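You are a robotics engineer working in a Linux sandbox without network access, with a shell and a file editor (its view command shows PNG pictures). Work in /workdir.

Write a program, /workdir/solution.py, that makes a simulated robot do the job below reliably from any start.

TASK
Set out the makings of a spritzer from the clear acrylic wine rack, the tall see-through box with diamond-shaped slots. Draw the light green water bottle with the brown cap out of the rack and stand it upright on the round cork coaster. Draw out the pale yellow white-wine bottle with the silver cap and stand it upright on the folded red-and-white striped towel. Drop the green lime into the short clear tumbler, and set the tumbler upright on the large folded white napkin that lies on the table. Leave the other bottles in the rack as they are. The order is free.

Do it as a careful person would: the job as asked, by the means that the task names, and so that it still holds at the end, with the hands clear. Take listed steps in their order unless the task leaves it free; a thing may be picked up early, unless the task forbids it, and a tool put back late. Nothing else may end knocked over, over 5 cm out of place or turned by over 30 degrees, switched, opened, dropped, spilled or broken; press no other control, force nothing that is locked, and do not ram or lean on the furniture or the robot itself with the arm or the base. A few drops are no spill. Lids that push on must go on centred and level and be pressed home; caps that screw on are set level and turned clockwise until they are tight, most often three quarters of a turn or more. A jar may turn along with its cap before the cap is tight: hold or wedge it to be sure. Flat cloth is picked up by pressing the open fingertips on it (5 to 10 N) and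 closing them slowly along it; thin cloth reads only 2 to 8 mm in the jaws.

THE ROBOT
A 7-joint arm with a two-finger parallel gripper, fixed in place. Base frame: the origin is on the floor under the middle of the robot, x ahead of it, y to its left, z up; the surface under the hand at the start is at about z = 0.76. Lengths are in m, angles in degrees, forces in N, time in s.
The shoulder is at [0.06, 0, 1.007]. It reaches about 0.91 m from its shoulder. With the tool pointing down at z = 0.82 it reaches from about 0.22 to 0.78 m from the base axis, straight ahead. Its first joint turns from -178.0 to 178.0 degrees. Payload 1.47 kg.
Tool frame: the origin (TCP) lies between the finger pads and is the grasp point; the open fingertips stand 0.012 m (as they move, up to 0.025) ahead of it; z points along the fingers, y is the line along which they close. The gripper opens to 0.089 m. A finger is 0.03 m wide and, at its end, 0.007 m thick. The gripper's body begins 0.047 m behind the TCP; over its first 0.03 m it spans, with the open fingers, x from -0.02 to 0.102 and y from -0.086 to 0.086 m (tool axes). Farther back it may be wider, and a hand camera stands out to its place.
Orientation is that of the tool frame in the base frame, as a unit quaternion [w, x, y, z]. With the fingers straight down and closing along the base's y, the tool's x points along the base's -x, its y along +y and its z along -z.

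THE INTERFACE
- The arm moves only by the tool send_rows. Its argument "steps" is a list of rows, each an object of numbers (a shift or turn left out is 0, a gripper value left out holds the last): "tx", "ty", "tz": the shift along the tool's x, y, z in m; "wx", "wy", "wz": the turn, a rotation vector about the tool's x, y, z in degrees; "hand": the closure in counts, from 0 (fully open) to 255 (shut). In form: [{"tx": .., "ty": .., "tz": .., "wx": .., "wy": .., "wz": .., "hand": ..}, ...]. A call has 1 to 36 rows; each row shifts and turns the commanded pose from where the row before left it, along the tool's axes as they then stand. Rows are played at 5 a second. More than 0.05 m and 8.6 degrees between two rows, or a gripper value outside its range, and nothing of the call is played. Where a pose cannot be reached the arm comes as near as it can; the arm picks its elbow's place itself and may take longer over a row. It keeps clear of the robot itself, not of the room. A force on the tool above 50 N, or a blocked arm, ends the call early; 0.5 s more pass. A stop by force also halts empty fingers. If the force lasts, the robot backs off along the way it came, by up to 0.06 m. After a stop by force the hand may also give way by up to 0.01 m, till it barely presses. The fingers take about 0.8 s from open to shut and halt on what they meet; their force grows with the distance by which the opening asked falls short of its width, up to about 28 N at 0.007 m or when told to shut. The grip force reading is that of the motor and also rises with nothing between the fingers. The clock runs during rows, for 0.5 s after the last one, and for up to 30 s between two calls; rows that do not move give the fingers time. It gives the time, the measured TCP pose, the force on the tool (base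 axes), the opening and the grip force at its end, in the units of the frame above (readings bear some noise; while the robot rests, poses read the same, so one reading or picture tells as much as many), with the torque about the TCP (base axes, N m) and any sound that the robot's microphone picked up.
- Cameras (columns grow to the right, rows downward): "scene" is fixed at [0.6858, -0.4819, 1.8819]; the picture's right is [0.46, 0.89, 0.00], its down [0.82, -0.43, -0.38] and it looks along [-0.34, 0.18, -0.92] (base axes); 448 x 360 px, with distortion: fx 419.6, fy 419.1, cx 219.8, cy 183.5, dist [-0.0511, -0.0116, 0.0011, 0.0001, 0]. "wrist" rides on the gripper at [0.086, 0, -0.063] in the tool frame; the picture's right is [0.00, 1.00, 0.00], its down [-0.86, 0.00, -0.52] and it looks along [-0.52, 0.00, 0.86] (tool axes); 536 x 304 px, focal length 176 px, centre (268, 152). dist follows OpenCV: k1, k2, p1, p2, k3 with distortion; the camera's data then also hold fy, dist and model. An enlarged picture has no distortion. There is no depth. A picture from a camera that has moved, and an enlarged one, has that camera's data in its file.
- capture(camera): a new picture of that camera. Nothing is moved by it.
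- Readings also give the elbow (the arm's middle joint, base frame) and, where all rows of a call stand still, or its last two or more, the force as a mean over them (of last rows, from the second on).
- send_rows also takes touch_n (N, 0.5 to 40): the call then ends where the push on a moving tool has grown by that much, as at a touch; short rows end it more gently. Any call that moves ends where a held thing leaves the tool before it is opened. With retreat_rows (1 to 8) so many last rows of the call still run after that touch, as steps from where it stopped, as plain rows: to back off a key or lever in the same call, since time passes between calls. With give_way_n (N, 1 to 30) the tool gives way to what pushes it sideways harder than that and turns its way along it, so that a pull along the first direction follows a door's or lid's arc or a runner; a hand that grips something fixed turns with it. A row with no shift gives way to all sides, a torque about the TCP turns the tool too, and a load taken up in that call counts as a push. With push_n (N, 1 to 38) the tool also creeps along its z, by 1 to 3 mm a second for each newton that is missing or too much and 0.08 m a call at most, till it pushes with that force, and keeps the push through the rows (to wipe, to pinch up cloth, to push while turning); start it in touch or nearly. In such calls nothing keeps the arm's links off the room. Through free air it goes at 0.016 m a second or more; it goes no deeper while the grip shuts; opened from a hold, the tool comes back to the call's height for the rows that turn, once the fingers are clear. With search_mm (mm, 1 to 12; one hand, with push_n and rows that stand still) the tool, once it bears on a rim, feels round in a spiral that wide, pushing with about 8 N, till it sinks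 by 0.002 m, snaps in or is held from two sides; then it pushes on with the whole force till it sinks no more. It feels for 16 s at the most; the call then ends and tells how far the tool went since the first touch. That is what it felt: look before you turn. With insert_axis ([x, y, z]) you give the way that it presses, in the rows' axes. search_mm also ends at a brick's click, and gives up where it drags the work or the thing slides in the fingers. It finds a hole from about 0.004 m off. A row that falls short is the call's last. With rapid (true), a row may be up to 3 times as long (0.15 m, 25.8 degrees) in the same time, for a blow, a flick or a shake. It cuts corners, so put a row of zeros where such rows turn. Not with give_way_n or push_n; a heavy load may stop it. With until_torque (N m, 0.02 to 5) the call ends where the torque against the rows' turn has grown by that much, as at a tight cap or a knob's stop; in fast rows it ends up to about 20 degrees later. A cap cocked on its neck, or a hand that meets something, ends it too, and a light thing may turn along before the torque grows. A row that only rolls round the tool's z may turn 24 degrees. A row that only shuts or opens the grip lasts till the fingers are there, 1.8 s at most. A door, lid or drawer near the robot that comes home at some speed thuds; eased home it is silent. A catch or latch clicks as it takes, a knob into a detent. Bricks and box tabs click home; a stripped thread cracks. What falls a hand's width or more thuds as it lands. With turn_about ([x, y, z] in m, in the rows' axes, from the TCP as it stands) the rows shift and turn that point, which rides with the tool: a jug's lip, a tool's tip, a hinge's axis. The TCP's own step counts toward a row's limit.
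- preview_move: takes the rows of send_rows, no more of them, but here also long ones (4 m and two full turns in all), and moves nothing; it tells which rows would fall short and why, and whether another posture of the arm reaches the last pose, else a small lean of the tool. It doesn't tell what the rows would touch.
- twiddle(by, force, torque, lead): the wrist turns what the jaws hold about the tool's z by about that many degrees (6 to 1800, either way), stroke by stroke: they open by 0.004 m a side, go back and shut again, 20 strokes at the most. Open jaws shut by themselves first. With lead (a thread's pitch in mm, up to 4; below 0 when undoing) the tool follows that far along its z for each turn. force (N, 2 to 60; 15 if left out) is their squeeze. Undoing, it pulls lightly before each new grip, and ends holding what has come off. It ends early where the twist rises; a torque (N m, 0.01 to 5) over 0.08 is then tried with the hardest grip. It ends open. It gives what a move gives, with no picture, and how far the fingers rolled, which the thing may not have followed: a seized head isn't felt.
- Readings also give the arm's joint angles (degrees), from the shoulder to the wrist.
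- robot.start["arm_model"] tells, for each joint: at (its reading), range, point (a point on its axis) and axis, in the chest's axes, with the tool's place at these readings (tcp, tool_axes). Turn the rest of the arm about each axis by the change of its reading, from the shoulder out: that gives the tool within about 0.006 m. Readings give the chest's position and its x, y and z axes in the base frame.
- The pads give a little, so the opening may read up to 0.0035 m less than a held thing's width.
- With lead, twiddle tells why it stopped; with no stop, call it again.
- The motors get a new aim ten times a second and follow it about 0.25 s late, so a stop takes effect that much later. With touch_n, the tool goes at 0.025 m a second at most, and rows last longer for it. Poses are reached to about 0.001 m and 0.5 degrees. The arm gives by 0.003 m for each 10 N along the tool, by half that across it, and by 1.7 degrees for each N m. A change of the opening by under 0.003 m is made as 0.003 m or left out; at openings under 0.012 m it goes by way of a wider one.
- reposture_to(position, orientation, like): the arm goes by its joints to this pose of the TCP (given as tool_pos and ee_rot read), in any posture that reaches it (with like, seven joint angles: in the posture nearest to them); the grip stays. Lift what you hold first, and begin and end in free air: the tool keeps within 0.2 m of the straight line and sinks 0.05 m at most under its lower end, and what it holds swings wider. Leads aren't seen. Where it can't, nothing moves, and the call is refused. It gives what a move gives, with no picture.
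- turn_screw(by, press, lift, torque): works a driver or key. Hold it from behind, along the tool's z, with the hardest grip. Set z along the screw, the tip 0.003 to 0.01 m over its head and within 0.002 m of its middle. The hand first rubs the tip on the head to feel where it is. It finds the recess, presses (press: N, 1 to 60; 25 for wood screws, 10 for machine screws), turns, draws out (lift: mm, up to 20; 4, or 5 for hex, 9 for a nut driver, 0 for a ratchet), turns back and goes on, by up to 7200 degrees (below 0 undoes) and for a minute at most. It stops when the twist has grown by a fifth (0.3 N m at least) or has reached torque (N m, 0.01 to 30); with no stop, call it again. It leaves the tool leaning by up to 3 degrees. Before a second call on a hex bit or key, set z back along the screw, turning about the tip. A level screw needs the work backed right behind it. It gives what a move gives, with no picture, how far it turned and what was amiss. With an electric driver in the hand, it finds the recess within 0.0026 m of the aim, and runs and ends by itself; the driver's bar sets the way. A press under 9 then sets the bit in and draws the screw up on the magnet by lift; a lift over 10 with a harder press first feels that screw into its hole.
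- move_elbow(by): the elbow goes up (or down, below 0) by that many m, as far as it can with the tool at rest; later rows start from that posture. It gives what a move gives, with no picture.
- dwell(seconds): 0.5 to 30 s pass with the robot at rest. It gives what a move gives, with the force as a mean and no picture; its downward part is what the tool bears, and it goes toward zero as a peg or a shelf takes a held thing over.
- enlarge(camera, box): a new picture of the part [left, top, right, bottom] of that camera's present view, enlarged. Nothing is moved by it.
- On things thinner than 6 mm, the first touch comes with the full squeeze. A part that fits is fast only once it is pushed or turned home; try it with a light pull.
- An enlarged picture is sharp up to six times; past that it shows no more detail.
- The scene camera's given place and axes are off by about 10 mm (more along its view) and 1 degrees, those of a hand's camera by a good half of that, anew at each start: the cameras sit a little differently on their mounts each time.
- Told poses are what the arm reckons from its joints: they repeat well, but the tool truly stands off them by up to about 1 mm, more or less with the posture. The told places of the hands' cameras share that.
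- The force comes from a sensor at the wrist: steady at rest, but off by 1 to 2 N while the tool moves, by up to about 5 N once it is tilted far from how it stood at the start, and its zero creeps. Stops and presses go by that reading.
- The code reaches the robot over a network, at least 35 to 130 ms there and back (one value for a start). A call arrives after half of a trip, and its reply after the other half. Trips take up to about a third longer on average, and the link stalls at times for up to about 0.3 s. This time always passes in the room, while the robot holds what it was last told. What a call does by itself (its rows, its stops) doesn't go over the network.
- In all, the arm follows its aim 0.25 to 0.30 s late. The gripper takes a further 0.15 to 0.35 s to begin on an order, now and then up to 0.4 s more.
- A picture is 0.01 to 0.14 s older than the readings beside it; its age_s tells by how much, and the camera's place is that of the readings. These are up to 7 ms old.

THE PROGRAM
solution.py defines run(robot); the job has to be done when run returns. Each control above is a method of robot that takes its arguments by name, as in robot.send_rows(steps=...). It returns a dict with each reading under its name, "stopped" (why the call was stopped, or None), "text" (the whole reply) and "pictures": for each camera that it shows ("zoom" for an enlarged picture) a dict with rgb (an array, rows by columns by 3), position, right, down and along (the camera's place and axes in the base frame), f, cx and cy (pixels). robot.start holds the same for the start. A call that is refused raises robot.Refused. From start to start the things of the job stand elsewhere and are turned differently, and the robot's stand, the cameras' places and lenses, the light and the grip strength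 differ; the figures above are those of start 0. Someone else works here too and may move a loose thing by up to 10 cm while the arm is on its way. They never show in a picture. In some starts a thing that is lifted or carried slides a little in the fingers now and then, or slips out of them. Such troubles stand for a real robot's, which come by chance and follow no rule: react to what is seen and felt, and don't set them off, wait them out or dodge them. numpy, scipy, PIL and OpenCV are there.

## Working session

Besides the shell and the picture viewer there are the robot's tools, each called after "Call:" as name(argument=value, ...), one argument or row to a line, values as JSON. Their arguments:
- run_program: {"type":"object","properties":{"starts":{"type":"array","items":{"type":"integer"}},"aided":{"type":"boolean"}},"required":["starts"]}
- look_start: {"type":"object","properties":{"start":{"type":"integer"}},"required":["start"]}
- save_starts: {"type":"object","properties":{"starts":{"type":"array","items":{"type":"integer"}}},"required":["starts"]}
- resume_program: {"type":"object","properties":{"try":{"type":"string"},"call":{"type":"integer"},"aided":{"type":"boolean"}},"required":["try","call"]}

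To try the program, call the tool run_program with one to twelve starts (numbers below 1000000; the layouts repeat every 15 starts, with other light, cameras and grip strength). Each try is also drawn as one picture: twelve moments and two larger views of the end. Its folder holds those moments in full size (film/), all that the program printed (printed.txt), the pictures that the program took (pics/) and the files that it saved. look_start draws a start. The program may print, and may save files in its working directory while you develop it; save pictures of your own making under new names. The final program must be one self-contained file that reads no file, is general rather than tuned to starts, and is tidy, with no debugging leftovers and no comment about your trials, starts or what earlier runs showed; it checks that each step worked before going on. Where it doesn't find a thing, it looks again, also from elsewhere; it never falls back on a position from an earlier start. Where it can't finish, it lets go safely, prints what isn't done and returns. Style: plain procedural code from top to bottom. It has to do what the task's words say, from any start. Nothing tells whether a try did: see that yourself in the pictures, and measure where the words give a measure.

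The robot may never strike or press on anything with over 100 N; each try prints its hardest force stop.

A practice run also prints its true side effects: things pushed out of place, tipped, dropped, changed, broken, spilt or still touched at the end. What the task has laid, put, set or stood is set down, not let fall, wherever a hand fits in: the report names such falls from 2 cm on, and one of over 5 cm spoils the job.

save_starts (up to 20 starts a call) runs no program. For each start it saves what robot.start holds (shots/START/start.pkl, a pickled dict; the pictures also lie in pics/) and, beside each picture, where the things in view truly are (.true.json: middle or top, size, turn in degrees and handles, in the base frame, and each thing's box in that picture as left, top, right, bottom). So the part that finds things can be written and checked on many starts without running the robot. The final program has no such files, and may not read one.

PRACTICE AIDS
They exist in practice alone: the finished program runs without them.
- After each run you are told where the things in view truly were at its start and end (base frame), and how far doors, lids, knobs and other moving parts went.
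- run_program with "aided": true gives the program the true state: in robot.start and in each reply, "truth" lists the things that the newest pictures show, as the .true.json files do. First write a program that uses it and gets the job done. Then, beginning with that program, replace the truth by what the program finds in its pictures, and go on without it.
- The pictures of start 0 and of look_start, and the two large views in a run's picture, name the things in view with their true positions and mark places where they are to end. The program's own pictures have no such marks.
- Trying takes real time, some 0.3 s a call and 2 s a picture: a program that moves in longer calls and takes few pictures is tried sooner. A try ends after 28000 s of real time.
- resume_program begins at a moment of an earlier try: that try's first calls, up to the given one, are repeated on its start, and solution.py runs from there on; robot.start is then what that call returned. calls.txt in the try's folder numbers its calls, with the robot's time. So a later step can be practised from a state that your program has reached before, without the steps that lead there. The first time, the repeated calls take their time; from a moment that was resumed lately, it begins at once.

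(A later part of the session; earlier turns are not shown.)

```bash
cd /workdir && md5sum solution.py tmp/final_a.py && wc -l solution.py && ls runs | tail -20 && cat runs/036_start1011/printed.txt && cat runs/036_start1011/calls.txt | cut -c1-220 | head -200
```

```text
0239c66a894d3603088d69d5c7c2ffe1  solution.py
0239c66a894d3603088d69d5c7c2ffe1  tmp/final_a.py
1353 solution.py
035_start244
035_start248
035_start251
035_start259
035_start270
035_start272
035_start274
035_start297
036_start1000
036_start1001
036_start1002
036_start1003
036_start1004
036_start1005
036_start1006
036_start1007
036_start1008
036_start1009
036_start1010
036_start1011
Setback: the water bottle ended beside its place.
1 8.1 s send_rows
2 10.9 s send_rows
3 11.0 s capture
4 13.3 s send_rows
5 13.4 s capture
6 15.7 s send_rows
7 15.8 s capture
8 18.3 s send_rows
9 18.4 s capture
10 33.1 s capture
11 36.8 s send_rows
12 36.8 s capture
13 40.2 s send_rows
14 40.2 s capture
15 45.5 s send_rows
16 45.5 s capture
17 46.8 s send_rows
18 46.8 s capture
19 50.6 s send_rows
20 52.4 s send_rows
21 54.1 s send_rows
22 57.5 s send_rows
23 57.5 s capture
24 59.0 s send_rows
25 60.2 s send_rows
26 63.3 s send_rows
27 64.5 s send_rows
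28 65.2 s send_rows
29 66.4 s send_rows
30 68.0 s send_rows
31 69.8 s send_rows
32 69.9 s capture
33 75.6 s send_rows
34 75.7 s capture
35 77.2 s send_rows
36 77.2 s capture
37 81.1 s send_rows
38 83.4 s send_rows
39 85.2 s send_rows
40 90.0 s send_rows
41 90.0 s capture
42 91.8 s send_rows
43 94.2 s send_rows
44 95.4 s send_rows
45 97.2 s send_rows
46 98.6 s send_rows
47 98.7 s capture
48 107.7 s send_rows
49 109.3 s send_rows
50 109.3 s capture
51 110.4 s send_rows
52 110.4 s capture
53 114.2 s send_rows
54 115.8 s send_rows
55 124.1 s send_rows
56 131.1 s send_rows
57 137.5 s send_rows
58 137.6 s capture
59 138.9 s send_rows
60 140.1 s send_rows
61 142.6 s send_rows
62 143.8 s send_rows
63 144.6 s send_rows
64 145.8 s send_rows
65 146.6 s send_rows
66 147.8 s send_rows
67 150.3 s send_rows
68 151.5 s send_rows
69 152.7 s send_rows
70 154.0 s send_rows
71 155.8 s send_rows
72 155.9 s capture
73 168.2 s send_rows
74 172.0 s send_rows
75 172.1 s capture
76 173.1 s send_rows
77 173.1 s capture
78 177.1 s send_rows
79 178.9 s send_rows
80 187.5 s send_rows
81 194.5 s send_rows
82 196.6 s send_rows
83 196.7 s capture
84 201.7 s send_rows
85 203.7 s send_rows
86 206.5 s send_rows
87 207.7 s send_rows
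88 208.5 s send_rows
89 209.7 s send_rows
90 210.5 s send_rows
91 211.7 s send_rows
92 214.4 s send_rows
93 215.2 s send_rows
94 216.9 s send_rows
95 218.0 s send_rows
96 219.4 s send_rows
97 221.2 s send_rows
98 221.3 s capture
99 221.6 s capture
100 226.0 s send_rows
101 226.1 s capture
102 227.3 s send_rows
103 227.3 s capture
104 231.1 s send_rows
105 233.5 s send_rows
106 235.7 s send_rows
107 236.6 s send_rows
108 236.6 s capture
109 237.6 s send_rows
110 238.8 s send_rows
111 240.6 s send_rows
112 241.8 s send_rows
113 242.6 s send_rows
114 243.8 s send_rows
115 244.6 s send_rows
116 245.8 s send_rows
117 246.7 s send_rows
118 247.9 s send_rows
119 248.7 s send_rows
120 249.9 s send_rows
121 250.7 s send_rows
122 251.8 s send_rows
123 254.9 s send_rows
124 256.7 s send_rows
125 258.1 s send_rows
126 259.5 s send_rows
127 261.3 s send_rows
128 261.3 s capture
129 261.6 s capture
130 264.7 s send_rows
131 264.7 s capture
132 267.1 s send_rows
133 267.1 s capture
134 269.4 s send_rows
135 269.5 s capture
```

```bash
cd /workdir && sed -n 1,400p solution.py
```

```text
"""Set out the makings of a spritzer: two bottles from the rack, and a lime in a tumbler."""

from contextlib import suppress
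from itertools import chain, product

import cv2
import numpy as np
from scipy import ndimage
from scipy.optimize import least_squares
from scipy.spatial.transform import Rotation

rad = np.radians
UP = np.array([0.0, 0.0, 1.0])
TABLE = 0.76
ELBOW_STRETCHED = rad(28)
OPEN, SHUT, FULL_WIDTH = 0, 255, 0.089

# Sizes in m, weights in N. "width" is what the jaws should read when they hold the thing, and
# "sure" is the score from which it counts as seen. For a bottle, "out" is how far it sticks out of
# the rack, and "cap hue" is its cap's redness + i * blueness. On a goal, a thing may be aimed
# "leeway" off the middle and has to end "within" of it.
THINGS = {
    "tumbler": {"height": 0.092, "radius": 0.04, "sure": 0.4, "within": 0.03,
                "goal": "napkin", "weight": 2.5, "width": (0.07, 0.084)},
    "lime": {"height": 0.046, "radius": 0.03, "sure": 0.4,
             "goal": "tumbler", "weight": 0.5, "width": (0.038, 0.063)},
    "white-wine bottle": {"height": 0.305, "radius": 0.038, "sure": 0.4, "out": 0.106, "cap hue": 0,
                          "goal": "towel", "weight": 12, "width": (0.026, 0.037)},
    "water bottle": {"height": 0.2835, "radius": 0.039, "sure": 0.4, "out": 0.098, "cap hue": 0.15 - 0.14j,
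                     "goal": "coaster", "weight": 10.5, "width": (0.027, 0.039)},
    "napkin": {"height": 0.007, "radius": 0.083, "sure": 0.48, "leeway": 0.02, "within": 0.04},
    "towel": {"height": 0.014, "radius": 0.078, "sure": 0.45, "leeway": 0.02, "within": 0.04},
    "coaster": {"height": 0.006, "radius": 0.05, "sure": 0.5, "leeway": 0.01, "within": 0.024},
}
WINE, WATER = BOTTLES = "white-wine bottle", "water bottle"
ORDER = "tumbler", "lime", WINE, WATER
MATS = "towel", "napkin", "coaster"
CLOTHS = {"towel": 0.062, "napkin": 0.083}          # half the width; the "radius" is half the length
SLOT_PITCH, SLOT_HEIGHT = 0.153, TABLE + 0.367      # the rack's top row
NECK_GRIP = 0.046                                   # from the top of a cap to the jaws
HOVER = 0.035                                       # from a carried thing to what it is set on
NEARBY, ASTRAY, ANYWHERE = 0.02, 0.13, 0.7          # how far from its last place a thing is looked for

# Places to look from: azimuth off the rack, distance, height over the table, heading, pitch.
TABLE_VIEWS = [(-22, 0.5, 0.43, -28, 65), (0, 0.5, 0.44, 0, 62), (22, 0.5, 0.43, 28, 65)]
SEARCH_VIEWS = [(30, 0.42, 0.4, 10, 60), (0, 0.38, 0.4, 0, 70), (-30, 0.42, 0.4, -10, 60), (10, 0.58, 0.46, 60, 60)]
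RACK_VIEWS = [(0, 0.52, 0.54, 0, 28), (-15, 0.52, 0.54, -5, 28), (15, 0.52, 0.54, 5, 28)]

# The hand as balls (x, y, z, radius) in the tool frame: body, knuckles and camera; open fingers.
HAND = np.array([(0, 0, -0.125, 0.045), (0, 0.02, -0.09, 0.04), (0, -0.02, -0.09, 0.04),
                 (0, 0.06, -0.06, 0.026), (0, -0.06, -0.06, 0.026),
                 (0.086, 0, -0.068, 0.023), (0.06, 0, -0.11, 0.02), (-0.048, 0, -0.1, 0.022)])
OPEN_HAND = np.vstack([HAND, [(0, 0.053, -0.025, 0.017), (0, -0.053, -0.025, 0.017),
                              (0, 0.046, 0, 0.014), (0, -0.046, 0, 0.014)]])
FINGERTIPS = np.array([(0.013, -0.0496, 0.0097), (0.013, 0.0498, 0.0097)])
MAST = np.array([-0.09, 0.165, 0.7])                # the foot of the post on the robot's stand


class Setback(Exception):
    """A step went wrong or can't be carried out; the message says why."""


# ---------------------------------------------------------------- geometry

def unit(v):
    return v / np.linalg.norm(v, axis=-1, keepdims=True)


def heading(angle):
    """The level unit vector at an azimuth (radians)."""
    return np.array([np.cos(angle), np.sin(angle), 0.0])


def azimuth(v):
    return np.arctan2(v[1], v[0])


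def wrap(angle):
    return (angle + np.pi) % (2 * np.pi) - np.pi


def apart(a, b):
    """The level distance between points."""
    return np.linalg.norm((a - b)[..., :2], axis=-1)


def turn(axis, angle):
    return Rotation.from_rotvec(unit(np.asarray(axis, float)) * angle).as_matrix()


def tool_axes(angle, pitch, roll=0.0):
    """Tool axes with the fingers toward an azimuth, pitched down; camera on top at roll 0."""
    z = heading(angle) * np.cos(pitch) - UP * np.sin(pitch)
    y = heading(angle - np.pi / 2)
    return np.column_stack([np.cross(y, z), y, z]) @ turn(UP, roll)


def line(start, end, step=0.02, swing=rad(5)):
    """Poses from start (left out) to end, straight and evenly spaced."""
    (p0, r0), (p1, r1) = start, end
    spin = Rotation.from_matrix(r1 @ r0.T).as_rotvec()
    count = int(max(np.linalg.norm(p1 - p0) / step, np.linalg.norm(spin) / swing)) + 1
    return [(p0 + (p1 - p0) * s, Rotation.from_rotvec(spin * s).as_matrix() @ r0)
            for s in np.arange(1, count + 1) / count]


def dense(start, poses, step, swing):
    """The path from start through the poses, in as many steps as keep each of them short."""
    path = []
    for pose, following in zip(poses, poses[1:] + [None]):
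        last = path[-1] if path else start
        if following is None or len(line(last, following, step, swing)) > 1:
            path += line(last, pose, step, swing)
    return path


def backed_off(pose, distance):
    return pose[0] - pose[1][:, 2] * distance, pose[1]


def raised(pose, height):
    return pose[0] + UP * height, pose[1]


# ---------------------------------------------------------------- arm model

def arm_model(start):
    """The arm's joints in the base frame, from the robot's own description."""
    told = start["arm_model"]
    origin, axes = np.array(start["chest position"]), np.array(start["chest axes"]).T
    axis = unit(np.array(told["axis"]) @ axes.T)
    camera = start["pictures"]["scene"]
    eye, along = np.array(camera["position"]), np.array(camera["along"])
    return {"ahead": heading(azimuth(eye + along * (TABLE - eye[2]) / along[2])),
            "at": rad(told["at"]), "range": rad(told["range"]), "axis": axis,
            "cross": np.array([np.cross(np.eye(3), a) for a in axis]),
            "point": origin + np.array(told["point"]) @ axes.T,
            "tcp": origin + axes @ told["tcp"], "tool": axes @ np.array(told["tool_axes"]).T}


def kinematics(arm, q):
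    """Joint points, joint axes, TCP and tool axes for postures q (..., 7)."""
    rot = np.broadcast_to(np.eye(3), q.shape[:-1] + (3, 3))
    shift, points, axes = 0.0, [], []
    for i, cross in enumerate(arm["cross"]):
        points.append(rot @ arm["point"][i] + shift)
        axes.append(rot @ arm["axis"][i])
        angle = (q[..., i] - arm["at"][i])[..., None, None]
        rot = rot @ (np.eye(3) + np.sin(angle) * cross + (1 - np.cos(angle)) * (cross @ cross))
        shift = points[-1] - rot @ arm["point"][i]
    return np.stack(points, -2), np.stack(axes, -2), rot @ arm["tcp"] + shift, rot @ arm["tool"]


def jacobians(arm, q):
    """TCP, tool axes and the transposed Jacobian, with turns counted at a lever of 0.3 m."""
    points, joints, tcp, tool = kinematics(arm, q)
    return tcp, tool, np.concatenate([np.cross(joints, tcp[..., None, :] - points), 0.3 * joints], -1)


def solve(arm, q, position, axes, rounds):
    """Least joint motion from postures q (n, 7) to a pose; also how far each still misses it."""
    for _ in range(rounds):
        tcp, tool, jacobian = jacobians(arm, q)
        spin = Rotation.from_matrix(axes @ tool.swapaxes(1, 2)).as_rotvec()
        error = np.hstack([position - tcp, 0.3 * spin])
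        gram = jacobian.swapaxes(1, 2) @ jacobian + 1e-4 * np.eye(6)
        step = (jacobian @ np.linalg.solve(gram, error[..., None]))[..., 0]
        q = q + step * np.minimum(1, 0.5 / (np.abs(step).max(1, keepdims=True) + 1e-9))
    return q, np.linalg.norm(error, axis=1)


def postures(arm, pose, tries=60):
    """Distinct postures that reach a pose within the joints' ranges."""
    low, high = arm["range"].T
    seeds = np.random.default_rng(0).uniform(0.8 * low, 0.8 * high, (tries, 7))
    q, miss = solve(arm, seeds, *pose, rounds=30)
    q = wrap(q)
    found = []
    for one in q[(miss < 1e-3) & (joint_room(arm, q) > 0)]:
        if all(np.abs(one - other).max() > rad(15) for other in found):
            found.append(one)
    return np.reshape(found, (-1, 7))


def joint_room(arm, q):
    """How far the postures stay from the joint limits and from a stretched elbow (radians)."""
    low, high = arm["range"].T.copy()
    low[3] = ELBOW_STRETCHED
    return np.minimum(q - low, high - q).min(-1) - rad(4)


def box(frame, low, high, radius=0.0):
    """An obstacle: a box in a frame (origin, axes), grown by a radius."""
    return frame[0], frame[1], np.array(low, float), np.array(high, float), radius


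def pillar(foot, height, radius):
    """An upright round obstacle."""
    core = 0.45 * radius
    return box((foot, np.eye(3)), (-core, -core, 0), (core, core, height - core), radius - core)


def gaps_to(obstacles, balls, radii):
    """The least gap between balls (..., n, 3) and the obstacles."""
    gap = np.inf
    for origin, axes, low, high, radius in obstacles:
        local = (balls - origin) @ axes
        outside = np.linalg.norm(local - np.clip(local, low, high), axis=-1)
        gap = np.minimum(gap, (outside - radii).min(-1) - radius)
    return gap


def arm_balls(arm, q, hand):
    """The centres and radii of balls that make up the arm's links and then the hand."""
    points, joints, tcp, tool = kinematics(arm, q)
    shoulder, elbow, wrist, flange = (points[..., i, :] for i in (1, 3, 4, 6))
    forearm, fingers = joints[..., 4, :], joints[..., 6, :]
    links = [((shoulder + elbow) / 2, 0.09), (elbow, 0.1), (wrist - 0.3 * forearm, 0.07),
             (wrist - 0.2 * forearm, 0.06), (wrist - 0.1 * forearm, 0.075), (wrist, 0.085),
             (flange - 0.1 * fingers, 0.06), (flange - 0.03 * fingers, 0.05)]
    balls = np.concatenate([np.stack([centre for centre, _ in links], -2),
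                            tcp[..., None, :] + hand[:, :3] @ tool.swapaxes(-1, -2)], -2)
    return balls, np.r_[[radius for _, radius in links], hand[:, 3]]


def clearance(arm, q, obstacles, hand):
    """The least gap between arm and hand (balls in the tool frame) and the room or the robot."""
    balls, radii = arm_balls(arm, q, hand)
    links = len(radii) - len(hand)
    gap = (balls[..., 2] - radii)[..., :links + len(HAND)].min(-1) - TABLE
    gap = np.minimum(gap, gaps_to(obstacles, balls, radii))
    upper_arm, elbow, forearm, _, _, wrist = (balls[..., i, :] for i in range(6))
    shoulder = 2 * upper_arm - elbow
    own = ((MAST, MAST + 1.3 * UP, 0.02, 0), (shoulder, shoulder - 0.3 * UP, 0.085, 4),
           (shoulder, elbow, 0.075, 4), (forearm, wrist + (forearm - wrist) / 6, 0.05, links))
    for start, end, radius, first in own:
        link, offset = (end - start)[..., None, :], balls[..., first:, :] - start[..., None, :]
        share = np.clip((offset * link).sum(-1) / (link * link).sum(-1), 0, 1)
        distance = np.linalg.norm(offset - share[..., None] * link, axis=-1)
        gap = np.minimum(gap, 2 * ((distance - radii[first:]).min(-1) - radius))
    return gap


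def follow(arm, q, path, obstacles, hand, wanted=0.03):
    """Where postures q (n, 7) end when the tool runs through a path, and how well each does.

    A pose of the path may hold one value for each posture. The grade is 1 at best and lies below
    0 where the arm can't follow or would touch something. wanted is the gap that counts as full,
    for all poses or for each."""
    grade, track = np.ones(len(q)), []
    lack = np.clip(0.008 - clearance(arm, q, obstacles, hand), 0, None)
    for position, axes in path:
        q, miss = solve(arm, q, position, axes, rounds=3)
        grade[miss > 1e-3] = -1
        track.append(q)
    track = np.array(track)
    grade = np.minimum(grade, joint_room(arm, track).min(0) / rad(20))
    alive = grade > 0
    jacobian = jacobians(arm, track[:, alive])[2]
    agility = np.sqrt(np.abs(np.linalg.eigvalsh(jacobian.swapaxes(-1, -2) @ jacobian)[..., 0]))
    allowed = np.linspace(1, -3, len(track)).clip(0)[:, None] * lack[alive]
    gaps = (clearance(arm, track[:, alive], obstacles, hand) + allowed) / np.reshape(wanted, (-1, 1))
    grade[alive] = np.minimum(grade[alive], np.minimum(gaps, (agility - 0.015) / 0.03).min(0))
    return q, grade


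def routes(arm, start, pose, obstacles, hand, seed, count=240):
    """Ways of the tool from posture start to a pose, which end in various postures.

    The arm picks its own posture as it follows the tool, so the way decides how it arrives.
    Returns the ways (positions, axes), the postures at their ends and their grades, best first."""
    random = np.random.default_rng(seed)
    position, axes = kinematics(arm, start)[2:]
    goals = postures(arm, pose)
    goals = goals[np.argsort(np.linalg.norm(goals - start, axis=1))]
    share = np.linspace(0, 1, 41)[1:, None, None]
    spin = Rotation.from_matrix(pose[1] @ axes.T).as_rotvec()
    positions = position + share * (pose[0] - position)
    turns = Rotation.from_rotvec(share[:, 0] * spin).as_matrix()[:, None] @ axes
    if len(goals):
        goal = goals[(random.random(count) ** 2 * len(goals)).astype(int)]
        bend = random.normal(0, 1, (count, 7)) * random.random((count, 1))
        curved = kinematics(arm, start + share * (goal - start) + 4 * share * (1 - share) * bend)[2:]
        positions, turns = np.hstack([positions, curved[0]]), np.hstack([turns, curved[1]])
    midway = min(0.055, 0.03 + 0.1 * np.linalg.norm(pose[0] - position))
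    wanted = np.interp(share.ravel(), (0, 0.3, 0.8, 1), (0.015, midway, midway, 0.03))
    obstacles = obstacles + [box((UP * TABLE, np.eye(3)), (-2, -2, -1), (2, 2, 0.06))]
    q, grade = follow(arm, np.tile(start, (positions.shape[1], 1)), zip(positions, turns), obstacles, hand, wanted)
    length = (np.linalg.norm(np.diff(positions, axis=0), axis=-1)
              + 0.15 * np.linalg.norm(np.diff(turns, axis=0), axis=(-1, -2))).sum(0)
    grade = np.minimum(1, grade / 0.7) / (1 + 0.4 * (length - length[0]))
    astray = (positions[..., 2] > 1.55) | (positions @ arm["ahead"] < 0.1)
    grade[astray[8:].any(0)] = -1
    order = [i for i in np.argsort(-grade) if grade[i] > 0]
    kept = []
    for i in order:
        if all(np.abs(q[i] - q[k]).max() > rad(12) for k in kept):
            kept.append(i)
    return [list(zip(positions[:, i], turns[:, i])) for i in kept], q[kept], grade[kept]


# ---------------------------------------------------------------- moving

def measured_pose(reply):
    w, x, y, z = reply["ee_rot"]
    return np.array(reply["tool_pos"]), Rotation.from_quat([x, y, z, w]).as_matrix()


def note(job, reply, aim):
    """Keep the newest readings and the pose that the next rows start from."""
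    pose = measured_pose(reply)
    adrift = np.linalg.norm(pose[0] - aim[0]) > 0.003 or np.linalg.norm(pose[1] - aim[1]) > 0.05
    job["reply"], job["q"] = reply, rad(reply["joint angles"])
    job["pose"] = pose if reply["stopped"] or adrift else aim
    return reply["stopped"]


def run_path(job, path, **options):
    """Send the poses as rows. Returns why the robot stopped early, or None."""
    for first in range(0, len(path), 36):
        (position, axes), rows = job["pose"], []
        for pose in path[first:first + 36]:
            spin = Rotation.from_matrix(axes.T @ pose[1]).as_rotvec(degrees=True)
            values = [*(axes.T @ (pose[0] - position)), *spin]
            rows.append(dict(zip(("tx", "ty", "tz", "wx", "wy", "wz"), map(float, values))))
            position, axes = pose
        try:
            stopped = note(job, job["robot"].send_rows(steps=rows, **options), (position, axes))
        except job["robot"].Refused as refusal:
            stopped = f"refused: {refusal}"
        if stopped:
            return stopped
    return None


def move(job, pose, step=0.015, **options):
    return run_path(job, line(job["pose"], pose, step), **options)


def set_jaws(job, closure):
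    """Drive the jaws and return their opening."""
    note(job, job["robot"].send_rows(steps=[{"hand": int(closure)}]), job["pose"])
    return job["reply"]["gripper_width"]


def loosen(job, by):
    """Open the jaws a little wider than they stand."""
    set_jaws(job, max(OPEN, SHUT * (1 - (job["reply"]["gripper_width"] + by) / FULL_WIDTH)))


def rest(job):
    """Stand still for a moment and return the mean upward force on the tool."""
    note(job, job["robot"].send_rows(steps=[{}] * 3), job["pose"])
    return job["reply"]["contact_force"][2]


def travel(job, way):
    """Run the empty hand along a way through free air, and make sure that it arrives."""
    stopped = run_path(job, dense(job["pose"], way, 0.035, rad(7)) + way[-1:])
    if stopped or np.linalg.norm(job["pose"][0] - way[-1][0]) > 0.006:
        raise Setback("the arm didn't get where it was sent")


def progress(job, path):
    """The index of the pose of a path that the tool is nearest to."""
    position, axes = job["pose"]
    return int(np.argmin([np.linalg.norm(p - position) + 0.1 * np.linalg.norm(r - axes) for p, r in path]))


# ---------------------------------------------------------------- pictures

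def ramp(value, low, high):
    return np.clip((value - low) / (high - low), 0, 1)


def blur(image, width):
    return cv2.GaussianBlur(image, (0, 0), width)


def disc(size):
    return cv2.getStructuringElement(cv2.MORPH_ELLIPSE, (size, size))


def as_view(picture, mount):
    """The camera of a picture, corrected by the shift and the turn with which it sits on its mount."""
    axes = np.column_stack([picture["right"], picture["down"], picture["along"]])
    return {"f": picture["f"], "centre": np.array([picture["cx"], picture["cy"]]), "size": picture["rgb"].shape[:2],
            "eye": picture["position"] + axes @ mount[:3], "axes": axes @ Rotation.from_rotvec(mount[3:]).as_matrix()}


def project(view, points):
    local = (points - view["eye"]) @ view["axes"]
    return local[..., :2] / np.maximum(local[..., 2:], 1e-3) * view["f"] + view["centre"]


def rays(view, pixels):
    local = (pixels - view["centre"]) / view["f"]
    return unit(np.concatenate([local, np.ones_like(local[..., :1])], -1) @ view["axes"].T)
```

```bash
cd /workdir && sed -n 400,900p solution.py
```

```text
def fingertip_pixels(pictures):
    """The tips of the open fingers, which stay dark in all pictures while the room moves past."""
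    grey = blur(np.float32(np.max([picture["rgb"][..., 1] for picture in pictures], 0)), 0.7)
    fine = cv2.resize(grey, None, fx=4, fy=4, interpolation=cv2.INTER_CUBIC)
    tips = []
    for column, row in ((172, 240), (364, 240)):
        around = grey[row - 70:row + 10, column - 30:column + 30]
        labels = ndimage.label(fine < 0.55 * np.percentile(around, 5) + 0.45 * np.percentile(around, 70))[0]
        finger = np.bincount(labels[4 * row - 40:4 * row + 40, 4 * column - 40:4 * column + 40].ravel())[1:].argmax()
        rows, columns = np.nonzero(labels == finger + 1)
        top = rows < rows.min() + 16
        tips.append([columns[top].mean(), rows[top].mean()])
    return (np.array(tips) - 1.5) / 4


def calibrate(job, pictures, marks):
    """Find how far the camera sits off its told place and axes.

    The fingertips have to show where they are, and each of the marks, which are flat things that
    were already found, has to lie at one place in all pictures."""
    tips, sightings = fingertip_pixels(pictures), []
    for picture in pictures:
        for index, name in enumerate(marks):
            view = read(job, picture, name)
            score, found = find_outline(job, name, [view], job["seen"][name]["at"], NEARBY)
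            if score > 0.6:
                top = found["at"] + UP * THINGS[name]["height"]
                sightings.append((picture, index, top[2], project(view, top)))

    def misfit(values):
        mount, places = values[:6], values[6:].reshape(-1, 2)
        errors = [mount / 0.008]
        for picture in pictures:
            position, axes = picture["tool"]
            errors.append((project(as_view(picture, mount), position + FINGERTIPS @ axes.T) - tips).ravel())
        for picture, index, height, pixel in sightings:
            errors.append((project(as_view(picture, mount), np.r_[places[index], height]) - pixel) / 0.3)
        return np.concatenate(errors)

    guess = np.concatenate([job["mount"]] + [job["seen"][name]["at"][:2] for name in marks])
    job["mount"] = least_squares(misfit, guess, loss="soft_l1", x_scale=0.01).x[:6]


def clear_part(job, view, tool, sought, balls=()):
    """The part of a view where no finger, bottle, held lime or given ball hides the sought thing."""
    (position, axes), gap, balls = tool, job["reply"]["gripper_width"] / 2, list(balls)
    hidden = np.zeros(np.array(view["size"]) // 4, np.uint8)
    hidden[-5:] = 1
    tip = 0.026 - 0.28 * gap
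    profile = (gap - 0.003, tip), (gap + 0.01, tip), (gap - 0.005, -0.047), (gap + 0.032, -0.047)
    for side in (1, -1):
        finger = np.array([(x, side * y, z) for x in (-0.017, 0.017) for y, z in profile])
        cv2.fillConvexPoly(hidden, cv2.convexHull(np.int32(project(view, position + finger @ axes.T) / 4)), 1)
    if job["held"] == "lime":
        balls.append((position + axes[:, 2] * 0.01, 0.032))
    for name in set(BOTTLES) & set(job["seen"]) - {sought}:
        top, along = job["seen"][name]["at"], job["seen"][name]["along"]
        if name == job["held"]:
            top, along = position + UP * 0.04, -UP
        balls += [(top + along * depth, np.interp(depth, (0.05, 0.13), (0.02, 0.042)))
                  for depth in np.linspace(0.01, THINGS[name]["height"] - 0.03, 14)]
    sight = rays(view, np.dstack(np.indices(hidden.shape)[::-1]) * 4 + 1.5)
    for centre, radius in balls:
        offset = centre - view["eye"]
        hidden |= sight @ offset > np.sqrt(max(offset @ offset - radius ** 2, 0))
    return cv2.resize(np.float32(1 - hidden), view["size"][::-1])


def tones(rgb, table):
    """Redness, blueness and lightness, all 0 for the table's colour, and the lightness of white."""
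    red, green, blue = np.moveaxis(np.log((rgb + 4.0) / (table + 4)), -1, 0)
    return {"tone": np.float32(np.dstack([red - green, blue - green, green])),
            "white": np.clip(np.log(255 / table[1]), 0.2, 0.4)}


def read(job, picture, sought):
    """The view of a picture of the hand camera."""
    view = as_view(picture, job["mount"])
    clear = clear_part(job, view, picture["tool"], sought)
    return dict(view, clear=clear, **tones(picture["rgb"], job["table colour"]))


def read_scene(job, picture, sought, shift):
    """The view of a new picture of the fixed camera."""
    lens = np.array([[picture["f"], 0, picture["cx"]], [0, picture["f"], picture["cy"]], [0, 0, 1]])
    view, rgb = as_view(picture, np.zeros(6)), cv2.undistort(picture["rgb"], lens, picture["dist"])
    view["eye"] = view["eye"] + shift
    clear = clear_part(job, view, job["pose"], sought, zip(*arm_balls(job["arm"], job["q"], HAND)))
    return dict(view, clear=clear, **tones(rgb, np.median(rgb, (0, 1))))


def square_grid(centre, axes, half, step):
    """Points (rows, columns, 3) round a centre, with the columns along the first of the axes."""
    ticks = np.arange(-round(half / step), round(half / step) + 1) * step
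    return centre + ticks[None, :, None] * axes[:, 0] + ticks[:, None, None] * axes[:, 1]


def sample(view, points):
    """The three tones at the points, and whether the points are in sight."""
    pixels = np.clip(project(view, points), -9, 9999).astype(np.float32)
    tone = cv2.remap(view["tone"], pixels, None, cv2.INTER_LINEAR, borderMode=cv2.BORDER_REPLICATE)
    return tone.transpose(2, 0, 1), cv2.remap(view["clear"], pixels, None, cv2.INTER_LINEAR)


def slope(image):
    """The gradient as a complex number."""
    return (cv2.Sobel(image, -1, 1, 0) + 1j * cv2.Sobel(image, -1, 0, 1)) / 8


def saturated(field, level):
    return field / np.sqrt(np.abs(field) ** 2 + level ** 2)


def correlate(field, points, weights):
    """For each place, the weighted mean of a field at the points (complex, in pixels) round it."""
    size = int(np.abs(points).max()) + 2
    kernel = np.zeros((2 * size + 1, 2 * size + 1), complex)
    left, top = np.floor(points.real).astype(int), np.floor(points.imag).astype(int)
    for column, row in ((left, top), (left + 1, top), (left, top + 1), (left + 1, top + 1)):
        share = (1 - np.abs(points.real - column)) * (1 - np.abs(points.imag - row))
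        np.add.at(kernel, (size + row, size + column), share * weights / len(points))
    parts = [(field.real, kernel.real)] + [(field.imag, kernel.imag)] * np.iscomplexobj(field)
    return sum(cv2.filter2D(np.float32(a), -1, np.float32(b), borderType=cv2.BORDER_CONSTANT) for a, b in parts)


def summit(scores):
    """The highest of the scores and its index on each axis, refined to a fraction."""
    index = np.array(np.unravel_index(scores.argmax(), scores.shape))
    padded, fine = np.pad(scores, 1, mode="edge"), index.astype(float)
    for axis, step in enumerate(np.eye(scores.ndim, dtype=int)):
        before, best, after = (padded[tuple(index + 1 + side * step)] for side in (-1, 0, 1))
        fine[axis] += 0.5 * (after - before) / max(2 * best - before - after, 1e-9)
    return scores.max(), fine


def point_at(grid, row, column):
    return grid[0, 0] + row * (grid[1, 0] - grid[0, 0]) + column * (grid[0, 1] - grid[0, 0])


# ---------------------------------------------------------------- finding things

def outline_field(name, tone, white):
    """Evidence of a thing's outline in a top view: along the outward normal for an edge, and at
    twice the normal's angle for the tumbler's rim, which is a thin dark line."""
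    red, blue, light = tone
    if name == "tumbler":
        ridge = cv2.morphologyEx(blur(light, 0.5), cv2.MORPH_BLACKHAT, disc(5))
        first = slope(blur(ridge, 0.8))
        bend = slope(np.float32(first.real)) + 1j * slope(np.float32(first.imag))
        plain = cv2.erode(np.uint8((red < 0.3) & (blue > -0.2)), disc(3))
        return -saturated(bend, 0.008) * ramp(ridge, 0.01, 0.04) * plain
    if name == "towel":
        stripes = cv2.morphologyEx(ramp(red, 0.2, 0.6), cv2.MORPH_OPEN, disc(7))
        inside = 2 * blur(cv2.morphologyEx(stripes, cv2.MORPH_CLOSE, disc(13)), 3)
    elif name == "coaster":
        inside = ramp(-blue, 0.04, 0.3) * ramp(red, -0.15, -0.05) * ramp(-blue, 0.75, 0.55)
    else:
        inside = light / white
    return -saturated(slope(blur(inside, 1.2)), 0.08)


def outline(name, angle):
    """Points of a thing's outline in m and their outward normals, both as complex numbers."""
    radius = THINGS[name]["radius"]
    if name in CLOTHS:
        normals = np.repeat([1, 1j, -1, -1j], 80)
        square = normals * (1 + 1j * np.tile(np.linspace(-0.92, 0.92, 80), 4))
        points = square.real * CLOTHS[name] + 1j * square.imag * radius
        return points * np.exp(1j * angle), normals * np.exp(1j * angle)
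    normals = np.exp(1j * np.linspace(0, 2 * np.pi, 240, endpoint=False))
    return (radius - 0.001 if name == "tumbler" else radius) * normals, normals


def on_table(job, points):
    """Whether the points lie over the free part of the table, in front of the rack."""
    into, left = np.moveaxis(((points - job["rack"][0]) @ job["rack"][1])[..., :2], -1, 0)
    return (-0.6 < into) & (into < -0.05) & (-0.45 < left) & (left < 0.6)


def find_outline(job, name, views, centre, reach):
    """Where a flat thing or the tumbler fits the views best, within reach of the centre."""
    step, height = 0.002, THINGS[name]["height"] * UP
    grid = square_grid(centre + height, np.eye(3), reach + 1.5 * THINGS[name]["radius"], step)
    field = sight = 0
    for view in views:
        tone, clear = sample(view, grid)
        field, sight = field + outline_field(name, tone, view["white"]) * clear, sight + clear
    field, sight = field / np.maximum(sight, 1), np.minimum(sight, 1)
    angles, scores = rad(np.arange(0, 180, 3.0) if name in CLOTHS else [0.0]), []
    if name in CLOTHS and reach <= NEARBY:
        angles = job["seen"][name]["angle"] + rad(np.arange(-9, 10, 3.0))
    for angle in angles:
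        points, normals = outline(name, angle)
        fit = correlate(field, points / step, normals ** (2 if name == "tumbler" else 1))
        scores.append(fit / (0.25 + 0.75 * correlate(sight, points / step, 1)))
    allowed = on_table(job, grid) & (apart(grid, centre) < reach)
    scores = np.array(scores) * allowed
    score, (turned, row, column) = summit(scores)
    return score, {"at": point_at(grid, row, column) - height, "angle": angles[0] + rad(3 * turned)}


def find_lime(job, views, centre, reach):
    """The lime: a green patch whose outline fits an ellipsoid on the table, within reach of the centre."""
    half_axes = np.array([0.0295, 0.024, 0.023])
    grid = square_grid(centre + UP * half_axes[2], np.eye(3), reach + 0.05, 0.003)
    green = sight = 0
    for view in views:
        tone, clear = sample(view, grid)
        green, sight = green + lime_green(tone) * clear, sight + clear
    green = np.float32(green / np.maximum(sight, 1))
    ring = np.exp(1j * np.linspace(0, 2 * np.pi, 60)) / 0.003
    scores = correlate(green, 0.015 * ring, 1) - 1.5 * correlate(green, 0.05 * ring, 1)
    allowed = on_table(job, grid) & (apart(grid, centre) < reach)
    score, index = summit(scores * allowed)
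    middle = point_at(grid, *index)
    eyes, edges = [], []
    for view in views:
        column, row = np.round(project(view, middle)).astype(int)
        patch = np.uint8(blur(lime_green(view["tone"].transpose(2, 0, 1)), 0.7) > 0.5)
        for contour in cv2.findContours(patch, cv2.RETR_EXTERNAL, cv2.CHAIN_APPROX_NONE)[0]:
            if len(contour) > 12 and cv2.pointPolygonTest(contour, (int(column), int(row)), False) > 0:
                pixels = contour[:, 0] + 0.5 * unit(contour[:, 0] - contour[:, 0].mean(0))
                edges.append(rays(view, pixels))
                eyes.append(np.tile(view["eye"], (len(pixels), 1)))
    if not edges:
        return 0, None

    def misfit(pose):
        scale = turn(UP, pose[2]) / half_axes
        offset = (np.vstack(eyes) - [pose[0], pose[1], middle[2]]) @ scale
        return np.linalg.norm(np.cross(offset, unit(np.vstack(edges) @ scale)), axis=1) - 1

    fit = min((least_squares(misfit, [*middle[:2], angle], loss="cauchy", f_scale=0.08, x_scale=[1, 1, 100])
               for angle in (0, 1, 2)), key=lambda fit: fit.cost)
    return score * ramp(np.median(np.abs(fit.fun)), 0.25, 0.12), {"at": np.r_[fit.x[:2], centre[2]], "angle": fit.x[2]}


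def lime_green(tone):
    return ramp(-tone[1], 0.2, 0.6) * ramp(-tone[0], -0.06, 0.04)


def find_cap(name, views, top, along, reach, depths):
    """Where the round top of a cap fits the views, within reach sideways. A choice of depths takes two views."""
    across = unit(np.cross(along, views[0]["axes"][:, 1]))
    axes, step = np.column_stack([across, np.cross(along, across)]), 0.0007
    normals = np.exp(1j * np.linspace(0, 2 * np.pi, 200, endpoint=False))
    ring = normals * np.tile([0.0138, 0.0154], 100) / step
    grid, scores = square_grid(top, axes, reach + 0.022, step), []
    for depth in depths:
        field = colour = sight = 0
        for view in views:
            (red, blue, light), clear = sample(view, grid + along * depth)
            edges = sum(slope(blur(image, 1)) ** 2 for image in (2 * red, blue, light))
            field, sight = field + saturated(edges, 0.02 ** 2) * clear, sight + clear
            colour = colour + ramp(np.abs(red + 1j * blue - THINGS[name]["cap hue"]), 0.17, 0.1) * clear
        sight = np.maximum(sight, min(2, len(depths)))
        coloured = ramp(correlate(colour / sight, 0.6 * ring, 1), 0.2, 0.6)
        scores.append(correlate(field / sight, ring, normals ** 2) * coloured)
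    scores = np.array(scores) * (np.linalg.norm(grid - top, axis=-1) < reach)
    score, (layer, row, column) = summit(scores)
    depth = np.interp(layer, range(len(depths)), depths)
    return score, {"at": point_at(grid, row, column) + along * depth, "along": along}


def find_water_bottle(job, view):
    """The green bottle with the brown cap in the rack's top row, seen from above."""
    step, ahead = 0.002, job["arm"]["ahead"]
    grid = square_grid(ahead * 0.8 + UP * SLOT_HEIGHT, np.eye(3), 0.5, step)
    (red, blue, light), clear = sample(view, grid)
    green = ramp(-red, 0.08, 0.3) * ramp(-blue, 0.15, 0.45) * clear
    brown = ramp(red, 0.08, 0.25) * ramp(-light, 0.1, 0.4) * clear
    cream = ramp(-blue, 0.03, 0.12) * ramp(np.abs(red), 0.2, 0.1) * clear
    share = np.linspace(0, 1, 30)
    flank, circle = 0.06 + 0.08 * share + 1j * (0.018 + 0.021 * share), np.exp(2j * np.pi * share)
    pattern = [(green, np.concatenate([flank.real + 1j * side * flank.imag for side in (-0.6, 0, 0.6)]), 0.45),
               (green, np.r_[flank + 0.012j, flank.conj() - 0.012j], -0.45),
               (brown, 0.012 * circle + 0.01, 0.35), (brown, 0.026 * circle + 0.01, -0.2),
               (cream, 0.009 * circle + 0.035, 0.2)]
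    angles = azimuth(ahead) + rad(np.arange(-30, 31, 3.0))
    scores = np.array([sum(correlate(image, points * np.exp(1j * angle) / step, weight)
                           for image, points, weight in pattern) for angle in angles])
    score, (turned, row, column) = summit(scores)
    return score, {"at": point_at(grid, row, column), "along": heading(angles[0] + rad(3 * turned))}


def yellowness(view, top, along):
    """How yellow the body of a bottle with its cap at top looks."""
    (red, blue, _), _ = sample(view, square_grid(top + along * 0.12, np.eye(3), 0.02, 0.002))
    return np.mean(ramp(-blue, 0.03, 0.15) * ramp(np.abs(red), 0.25, 0.12))


# ---------------------------------------------------------------- looking
# job["seen"] tells for each thing where it is "at": the middle of its foot, with its "angle", or for
# a bottle the top of its cap, with the direction "along" which its foot lies. job["missing"] names
# the things that have to be looked for, though the arm still keeps clear of their old places.

def take_picture(job, camera="wrist"):
    picture = job["robot"].capture(camera=camera)["pictures"][camera]
    return dict(picture, tool=measured_pose(job["reply"]))


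def pictures_from(job, poses):
    """Visit each of the poses that the arm can get to, and take a picture there."""
    for pose in poses:
        if go(job, pose):
            yield take_picture(job)


def vantages(job, places):
    """Tool poses from (azimuth off the rack, distance, height over the table, heading, pitch)."""
    ahead = azimuth(job["arm"]["ahead"])
    return [(heading(ahead + rad(off)) * distance + UP * (TABLE + height), tool_axes(ahead + rad(facing), rad(pitch)))
            for off, distance, height, facing, pitch in places]


def racked(job, name):
    return name in BOTTLES and name in job["seen"] and job["seen"][name]["along"][2] > -0.5


def in_place(job, name):
    """Whether a thing was last seen upright on or in its goal."""
    seen, goal = job["seen"], THINGS[name]["goal"]
    if {name, goal} & job["missing"] or racked(job, name):
        return False
    return apart(seen[name]["at"], seen[goal]["at"]) < THINGS[goal]["within"]


def ground(job, point):
    """The point at the level of what lies on the table there."""
    for name in MATS:
        if name in job["seen"] and apart(point, job["seen"][name]["at"]) < THINGS[name]["radius"]:
            return np.r_[point[:2], TABLE + THINGS[name]["height"]]
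    return np.r_[point[:2], TABLE]


def find(job, name, views, reach):
    """The score and the place of a thing's best fit within reach of where it was last seen."""
    last = job["seen"].get(name)
    if racked(job, name):
        depths = np.linspace(-1, 1, 41) * min(reach, 0.04) if len(views) > 1 else [0.0]
        return find_cap(name, views, last["at"], last["along"], min(reach, 0.03), depths)
    if name in BOTTLES:
        depths = np.arange(-0.012, 0.013, 0.004) if reach > NEARBY else [0.0]
        return find_cap(name, views, last["at"], -UP, min(reach, ASTRAY), depths)
    centre = last["at"] if last else job["rack"][0] - job["rack"][1][:, 0] * 0.3
    if name in MATS or not last:
        centre = np.r_[centre[:2], TABLE]
    else:
        centre = ground(job, centre) + UP * 0.012 * (name == "lime" and in_place(job, name))
    return find_lime(job, views, centre, reach) if name == "lime" else find_outline(job, name, views, centre, reach)


def sighting(job, name, views, reach):
    """By how much a thing shows more clearly than it has to, and where. A new place needs more proof."""
    fits = []
    for within, doubt in [(reach, 0.15)] + [(NEARBY, 0)] * (name in job["seen"]):
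        score, found = find(job, name, views, within)
        fits.append((score - THINGS[name]["sure"] - doubt, found))
    return max(fits, key=lambda fit: fit[0])


def locate(job, name, pictures, reach=ASTRAY):
    """Note where the pictures show a thing, if they do. For a mat that shows poorly, the fixed camera helps."""
    margin, found = sighting(job, name, [read(job, picture, name) for picture in pictures], reach)
    if margin < 0.04 and name in MATS and "scene shift" in job:
        view = read_scene(job, take_picture(job, "scene"), name, job["scene shift"])
        other, place = sighting(job, name, [view], reach)
        if other > margin:
            unmoved = name in job["seen"] and apart(place["at"], job["seen"][name]["at"]) < 0.012
            margin, found = other, job["seen"][name] if unmoved else place
    if margin > 0:
        job["seen"][name] = found
        job["missing"].discard(name)
    return margin > 0


def look_again(job, name):
    return locate(job, name, [take_picture(job)])


def rack_pictures(job):
    """Pairs of pictures of the rack's top row, from the front left and the front right."""
    face, (into, left, _) = job["rack"][0], job["rack"][1].T
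    for distance, height, pitch in ((0.29, 0.03, 15), (0.26, 0.07, 25), (0.33, 0.02, 25)):
        pair = list(pictures_from(job, [(face - into * distance + left * 0.12 * side + UP * height,
                                         tool_axes(azimuth(into) - rad(15) * side, rad(pitch))) for side in (1, -1)]))
        if len(pair) == 2:
            yield pair


def table_pictures(job, name):
    """Time and again the last few pictures of a tour: round a thing's last place, then over the table."""
    poses, pictures = vantages(job, TABLE_VIEWS + SEARCH_VIEWS), []
    if name in job["seen"]:
        place = job["seen"][name]["at"]
        poses[:0] = [backed_off((place, tool_axes(azimuth(place) + rad(swing), rad(45))), distance)
                     for swing, distance in ((20, 0.2), (-20, 0.2), (0, 0.3))]
    for picture in pictures_from(job, poses):
        pictures = pictures[-2:] + [picture]
        yield pictures


def search(job, name):
    """Look for a thing from one place after another, till it shows."""
    job["missing"].add(name)
    tour = rack_pictures(job) if racked(job, name) else table_pictures(job, name)
    return any(locate(job, name, pictures, ANYWHERE) for pictures in tour)


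def in_sight(job, pose, name):
    """The share of a thing's outline that the camera would see with the tool at a pose."""
    (position, axes), told = pose, job["robot"].start["pictures"]["wrist"]
    origin, turned = measured_pose(job["robot"].start)
    moved = {key: axes @ turned.T @ told[key] for key in ("right", "down", "along")}
    view = as_view(dict(told, position=position + axes @ turned.T @ (told["position"] - origin), **moved), job["mount"])
    rim = outline(name, job["seen"][name]["angle"])[0][None]
    points = job["seen"][name]["at"] + np.dstack([rim.real, rim.imag, np.full(rim.shape, THINGS[name]["height"])])
    pixels = np.float32(project(view, points))
    return cv2.remap(clear_part(job, view, pose, name), pixels, None, cv2.INTER_LINEAR).mean()


def set_rack(job, caps, into):
    """Note the two bottles' caps and the rack's frame."""
    job["seen"].update({name: {"at": caps[name], "along": into} for name in BOTTLES})
    face = np.mean([caps[name] + into * THINGS[name]["out"] for name in BOTTLES], 0)
    job["rack"] = face, np.column_stack([into, np.cross(UP, into), UP])


def find_rack(job, pictures):
    """Find the water bottle from above, and the wine bottle in the slot beside it."""
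    for picture in pictures:
        view = read(job, picture, WATER)
        score, water = find_water_bottle(job, view)
        into = water["along"]
        beside = [water["at"] + into * (THINGS[WATER]["out"] - THINGS[WINE]["out"]) + np.cross(UP, into) * offset
                  for offset in (SLOT_PITCH, -SLOT_PITCH)]
        yellow = [yellowness(view, top, into) for top in beside]
        if score > 0.45 and max(yellow) > 0.25:
            return set_rack(job, {WATER: water["at"], WINE: beside[np.argmax(yellow)]}, into)
    raise Setback("the two bottles don't show in the rack")


def measure_rack(job):
    """Measure the brown cap, then the silver one beside it. The line between them gives the rack's turn."""
    into, left, _ = job["rack"][1].T
    for pair in rack_pictures(job):
        caps, scores, shift = {}, [], 0
        for name, reach in ((WATER, 0.04), (WINE, 0.02)):
            views, rough = [read(job, picture, name) for picture in pair], job["seen"][name]["at"]
            score, found = find_cap(name, views, rough + shift, into, 0.75 * reach, np.arange(-reach, reach, 0.002))
            caps[name], shift = found["at"], found["at"] - rough
            scores.append(score - THINGS[name]["sure"])
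        across = caps[WINE] - caps[WATER] + into * (THINGS[WINE]["out"] - THINGS[WATER]["out"])
        if min(scores) > 0 and abs(np.linalg.norm(across) - SLOT_PITCH) < 0.006:
            job["missing"] -= set(BOTTLES)
            return set_rack(job, caps, heading(azimuth(np.cross(across * (across @ left), UP))))
    raise Setback("the bottles' caps can't be measured")


def align_scene(job):
    """Find how far the fixed camera is off, from the mats that both cameras show."""
    view = read_scene(job, take_picture(job, "scene"), None, 0)
    fits = {name: find(job, name, [view], 0.07) for name in MATS if name in job["seen"]}
    shifts = [job["seen"][name]["at"] - found["at"] for name, (score, found) in fits.items() if score > 0.65]
    if shifts:
        job["scene shift"] = np.mean(shifts, 0)


def survey(job):
    """Calibrate the cameras and find the rack, its two bottles and the things on the table."""
    pictures = list(pictures_from(job, vantages(job, TABLE_VIEWS + RACK_VIEWS[:1])))
    if len(pictures) < 2:
        raise Setback("the arm can't get a view of the table")
    of_table = pictures[:-1]
    job["table colour"] = np.median([picture["rgb"][60:180] for picture in of_table], axis=(0, 1, 2))
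    calibrate(job, pictures, [])
    find_rack(job, chain(pictures[-1:], pictures_from(job, vantages(job, RACK_VIEWS[1:]))))
    calibrate(job, pictures, [name for name in ("coaster", "napkin") if locate(job, name, of_table, ANYWHERE)])
    unseen = [name for name in (*MATS, "tumbler", "lime") if not locate(job, name, of_table, ANYWHERE)]
    align_scene(job)
    for name in unseen:
        if not locate(job, name, of_table, ANYWHERE):
            search(job, name)
    measure_rack(job)


def inspect(job):
    """Look over the table once more. A mat that a thing stands on may be too well hidden to show."""
    pictures = list(pictures_from(job, vantages(job, TABLE_VIEWS)))
    for name in (*ORDER, *MATS):
        if not racked(job, name):
            if not (pictures and locate(job, name, pictures)) and name not in MATS:
                search(job, name)


# ---------------------------------------------------------------- the room

def bottle_shape(name, top, along):
    """Obstacles for a bottle with the top of its cap at top and its foot in the direction along."""
    bottle, across = THINGS[name], unit(np.cross(along, UP + [0.01, 0, 0]))
```

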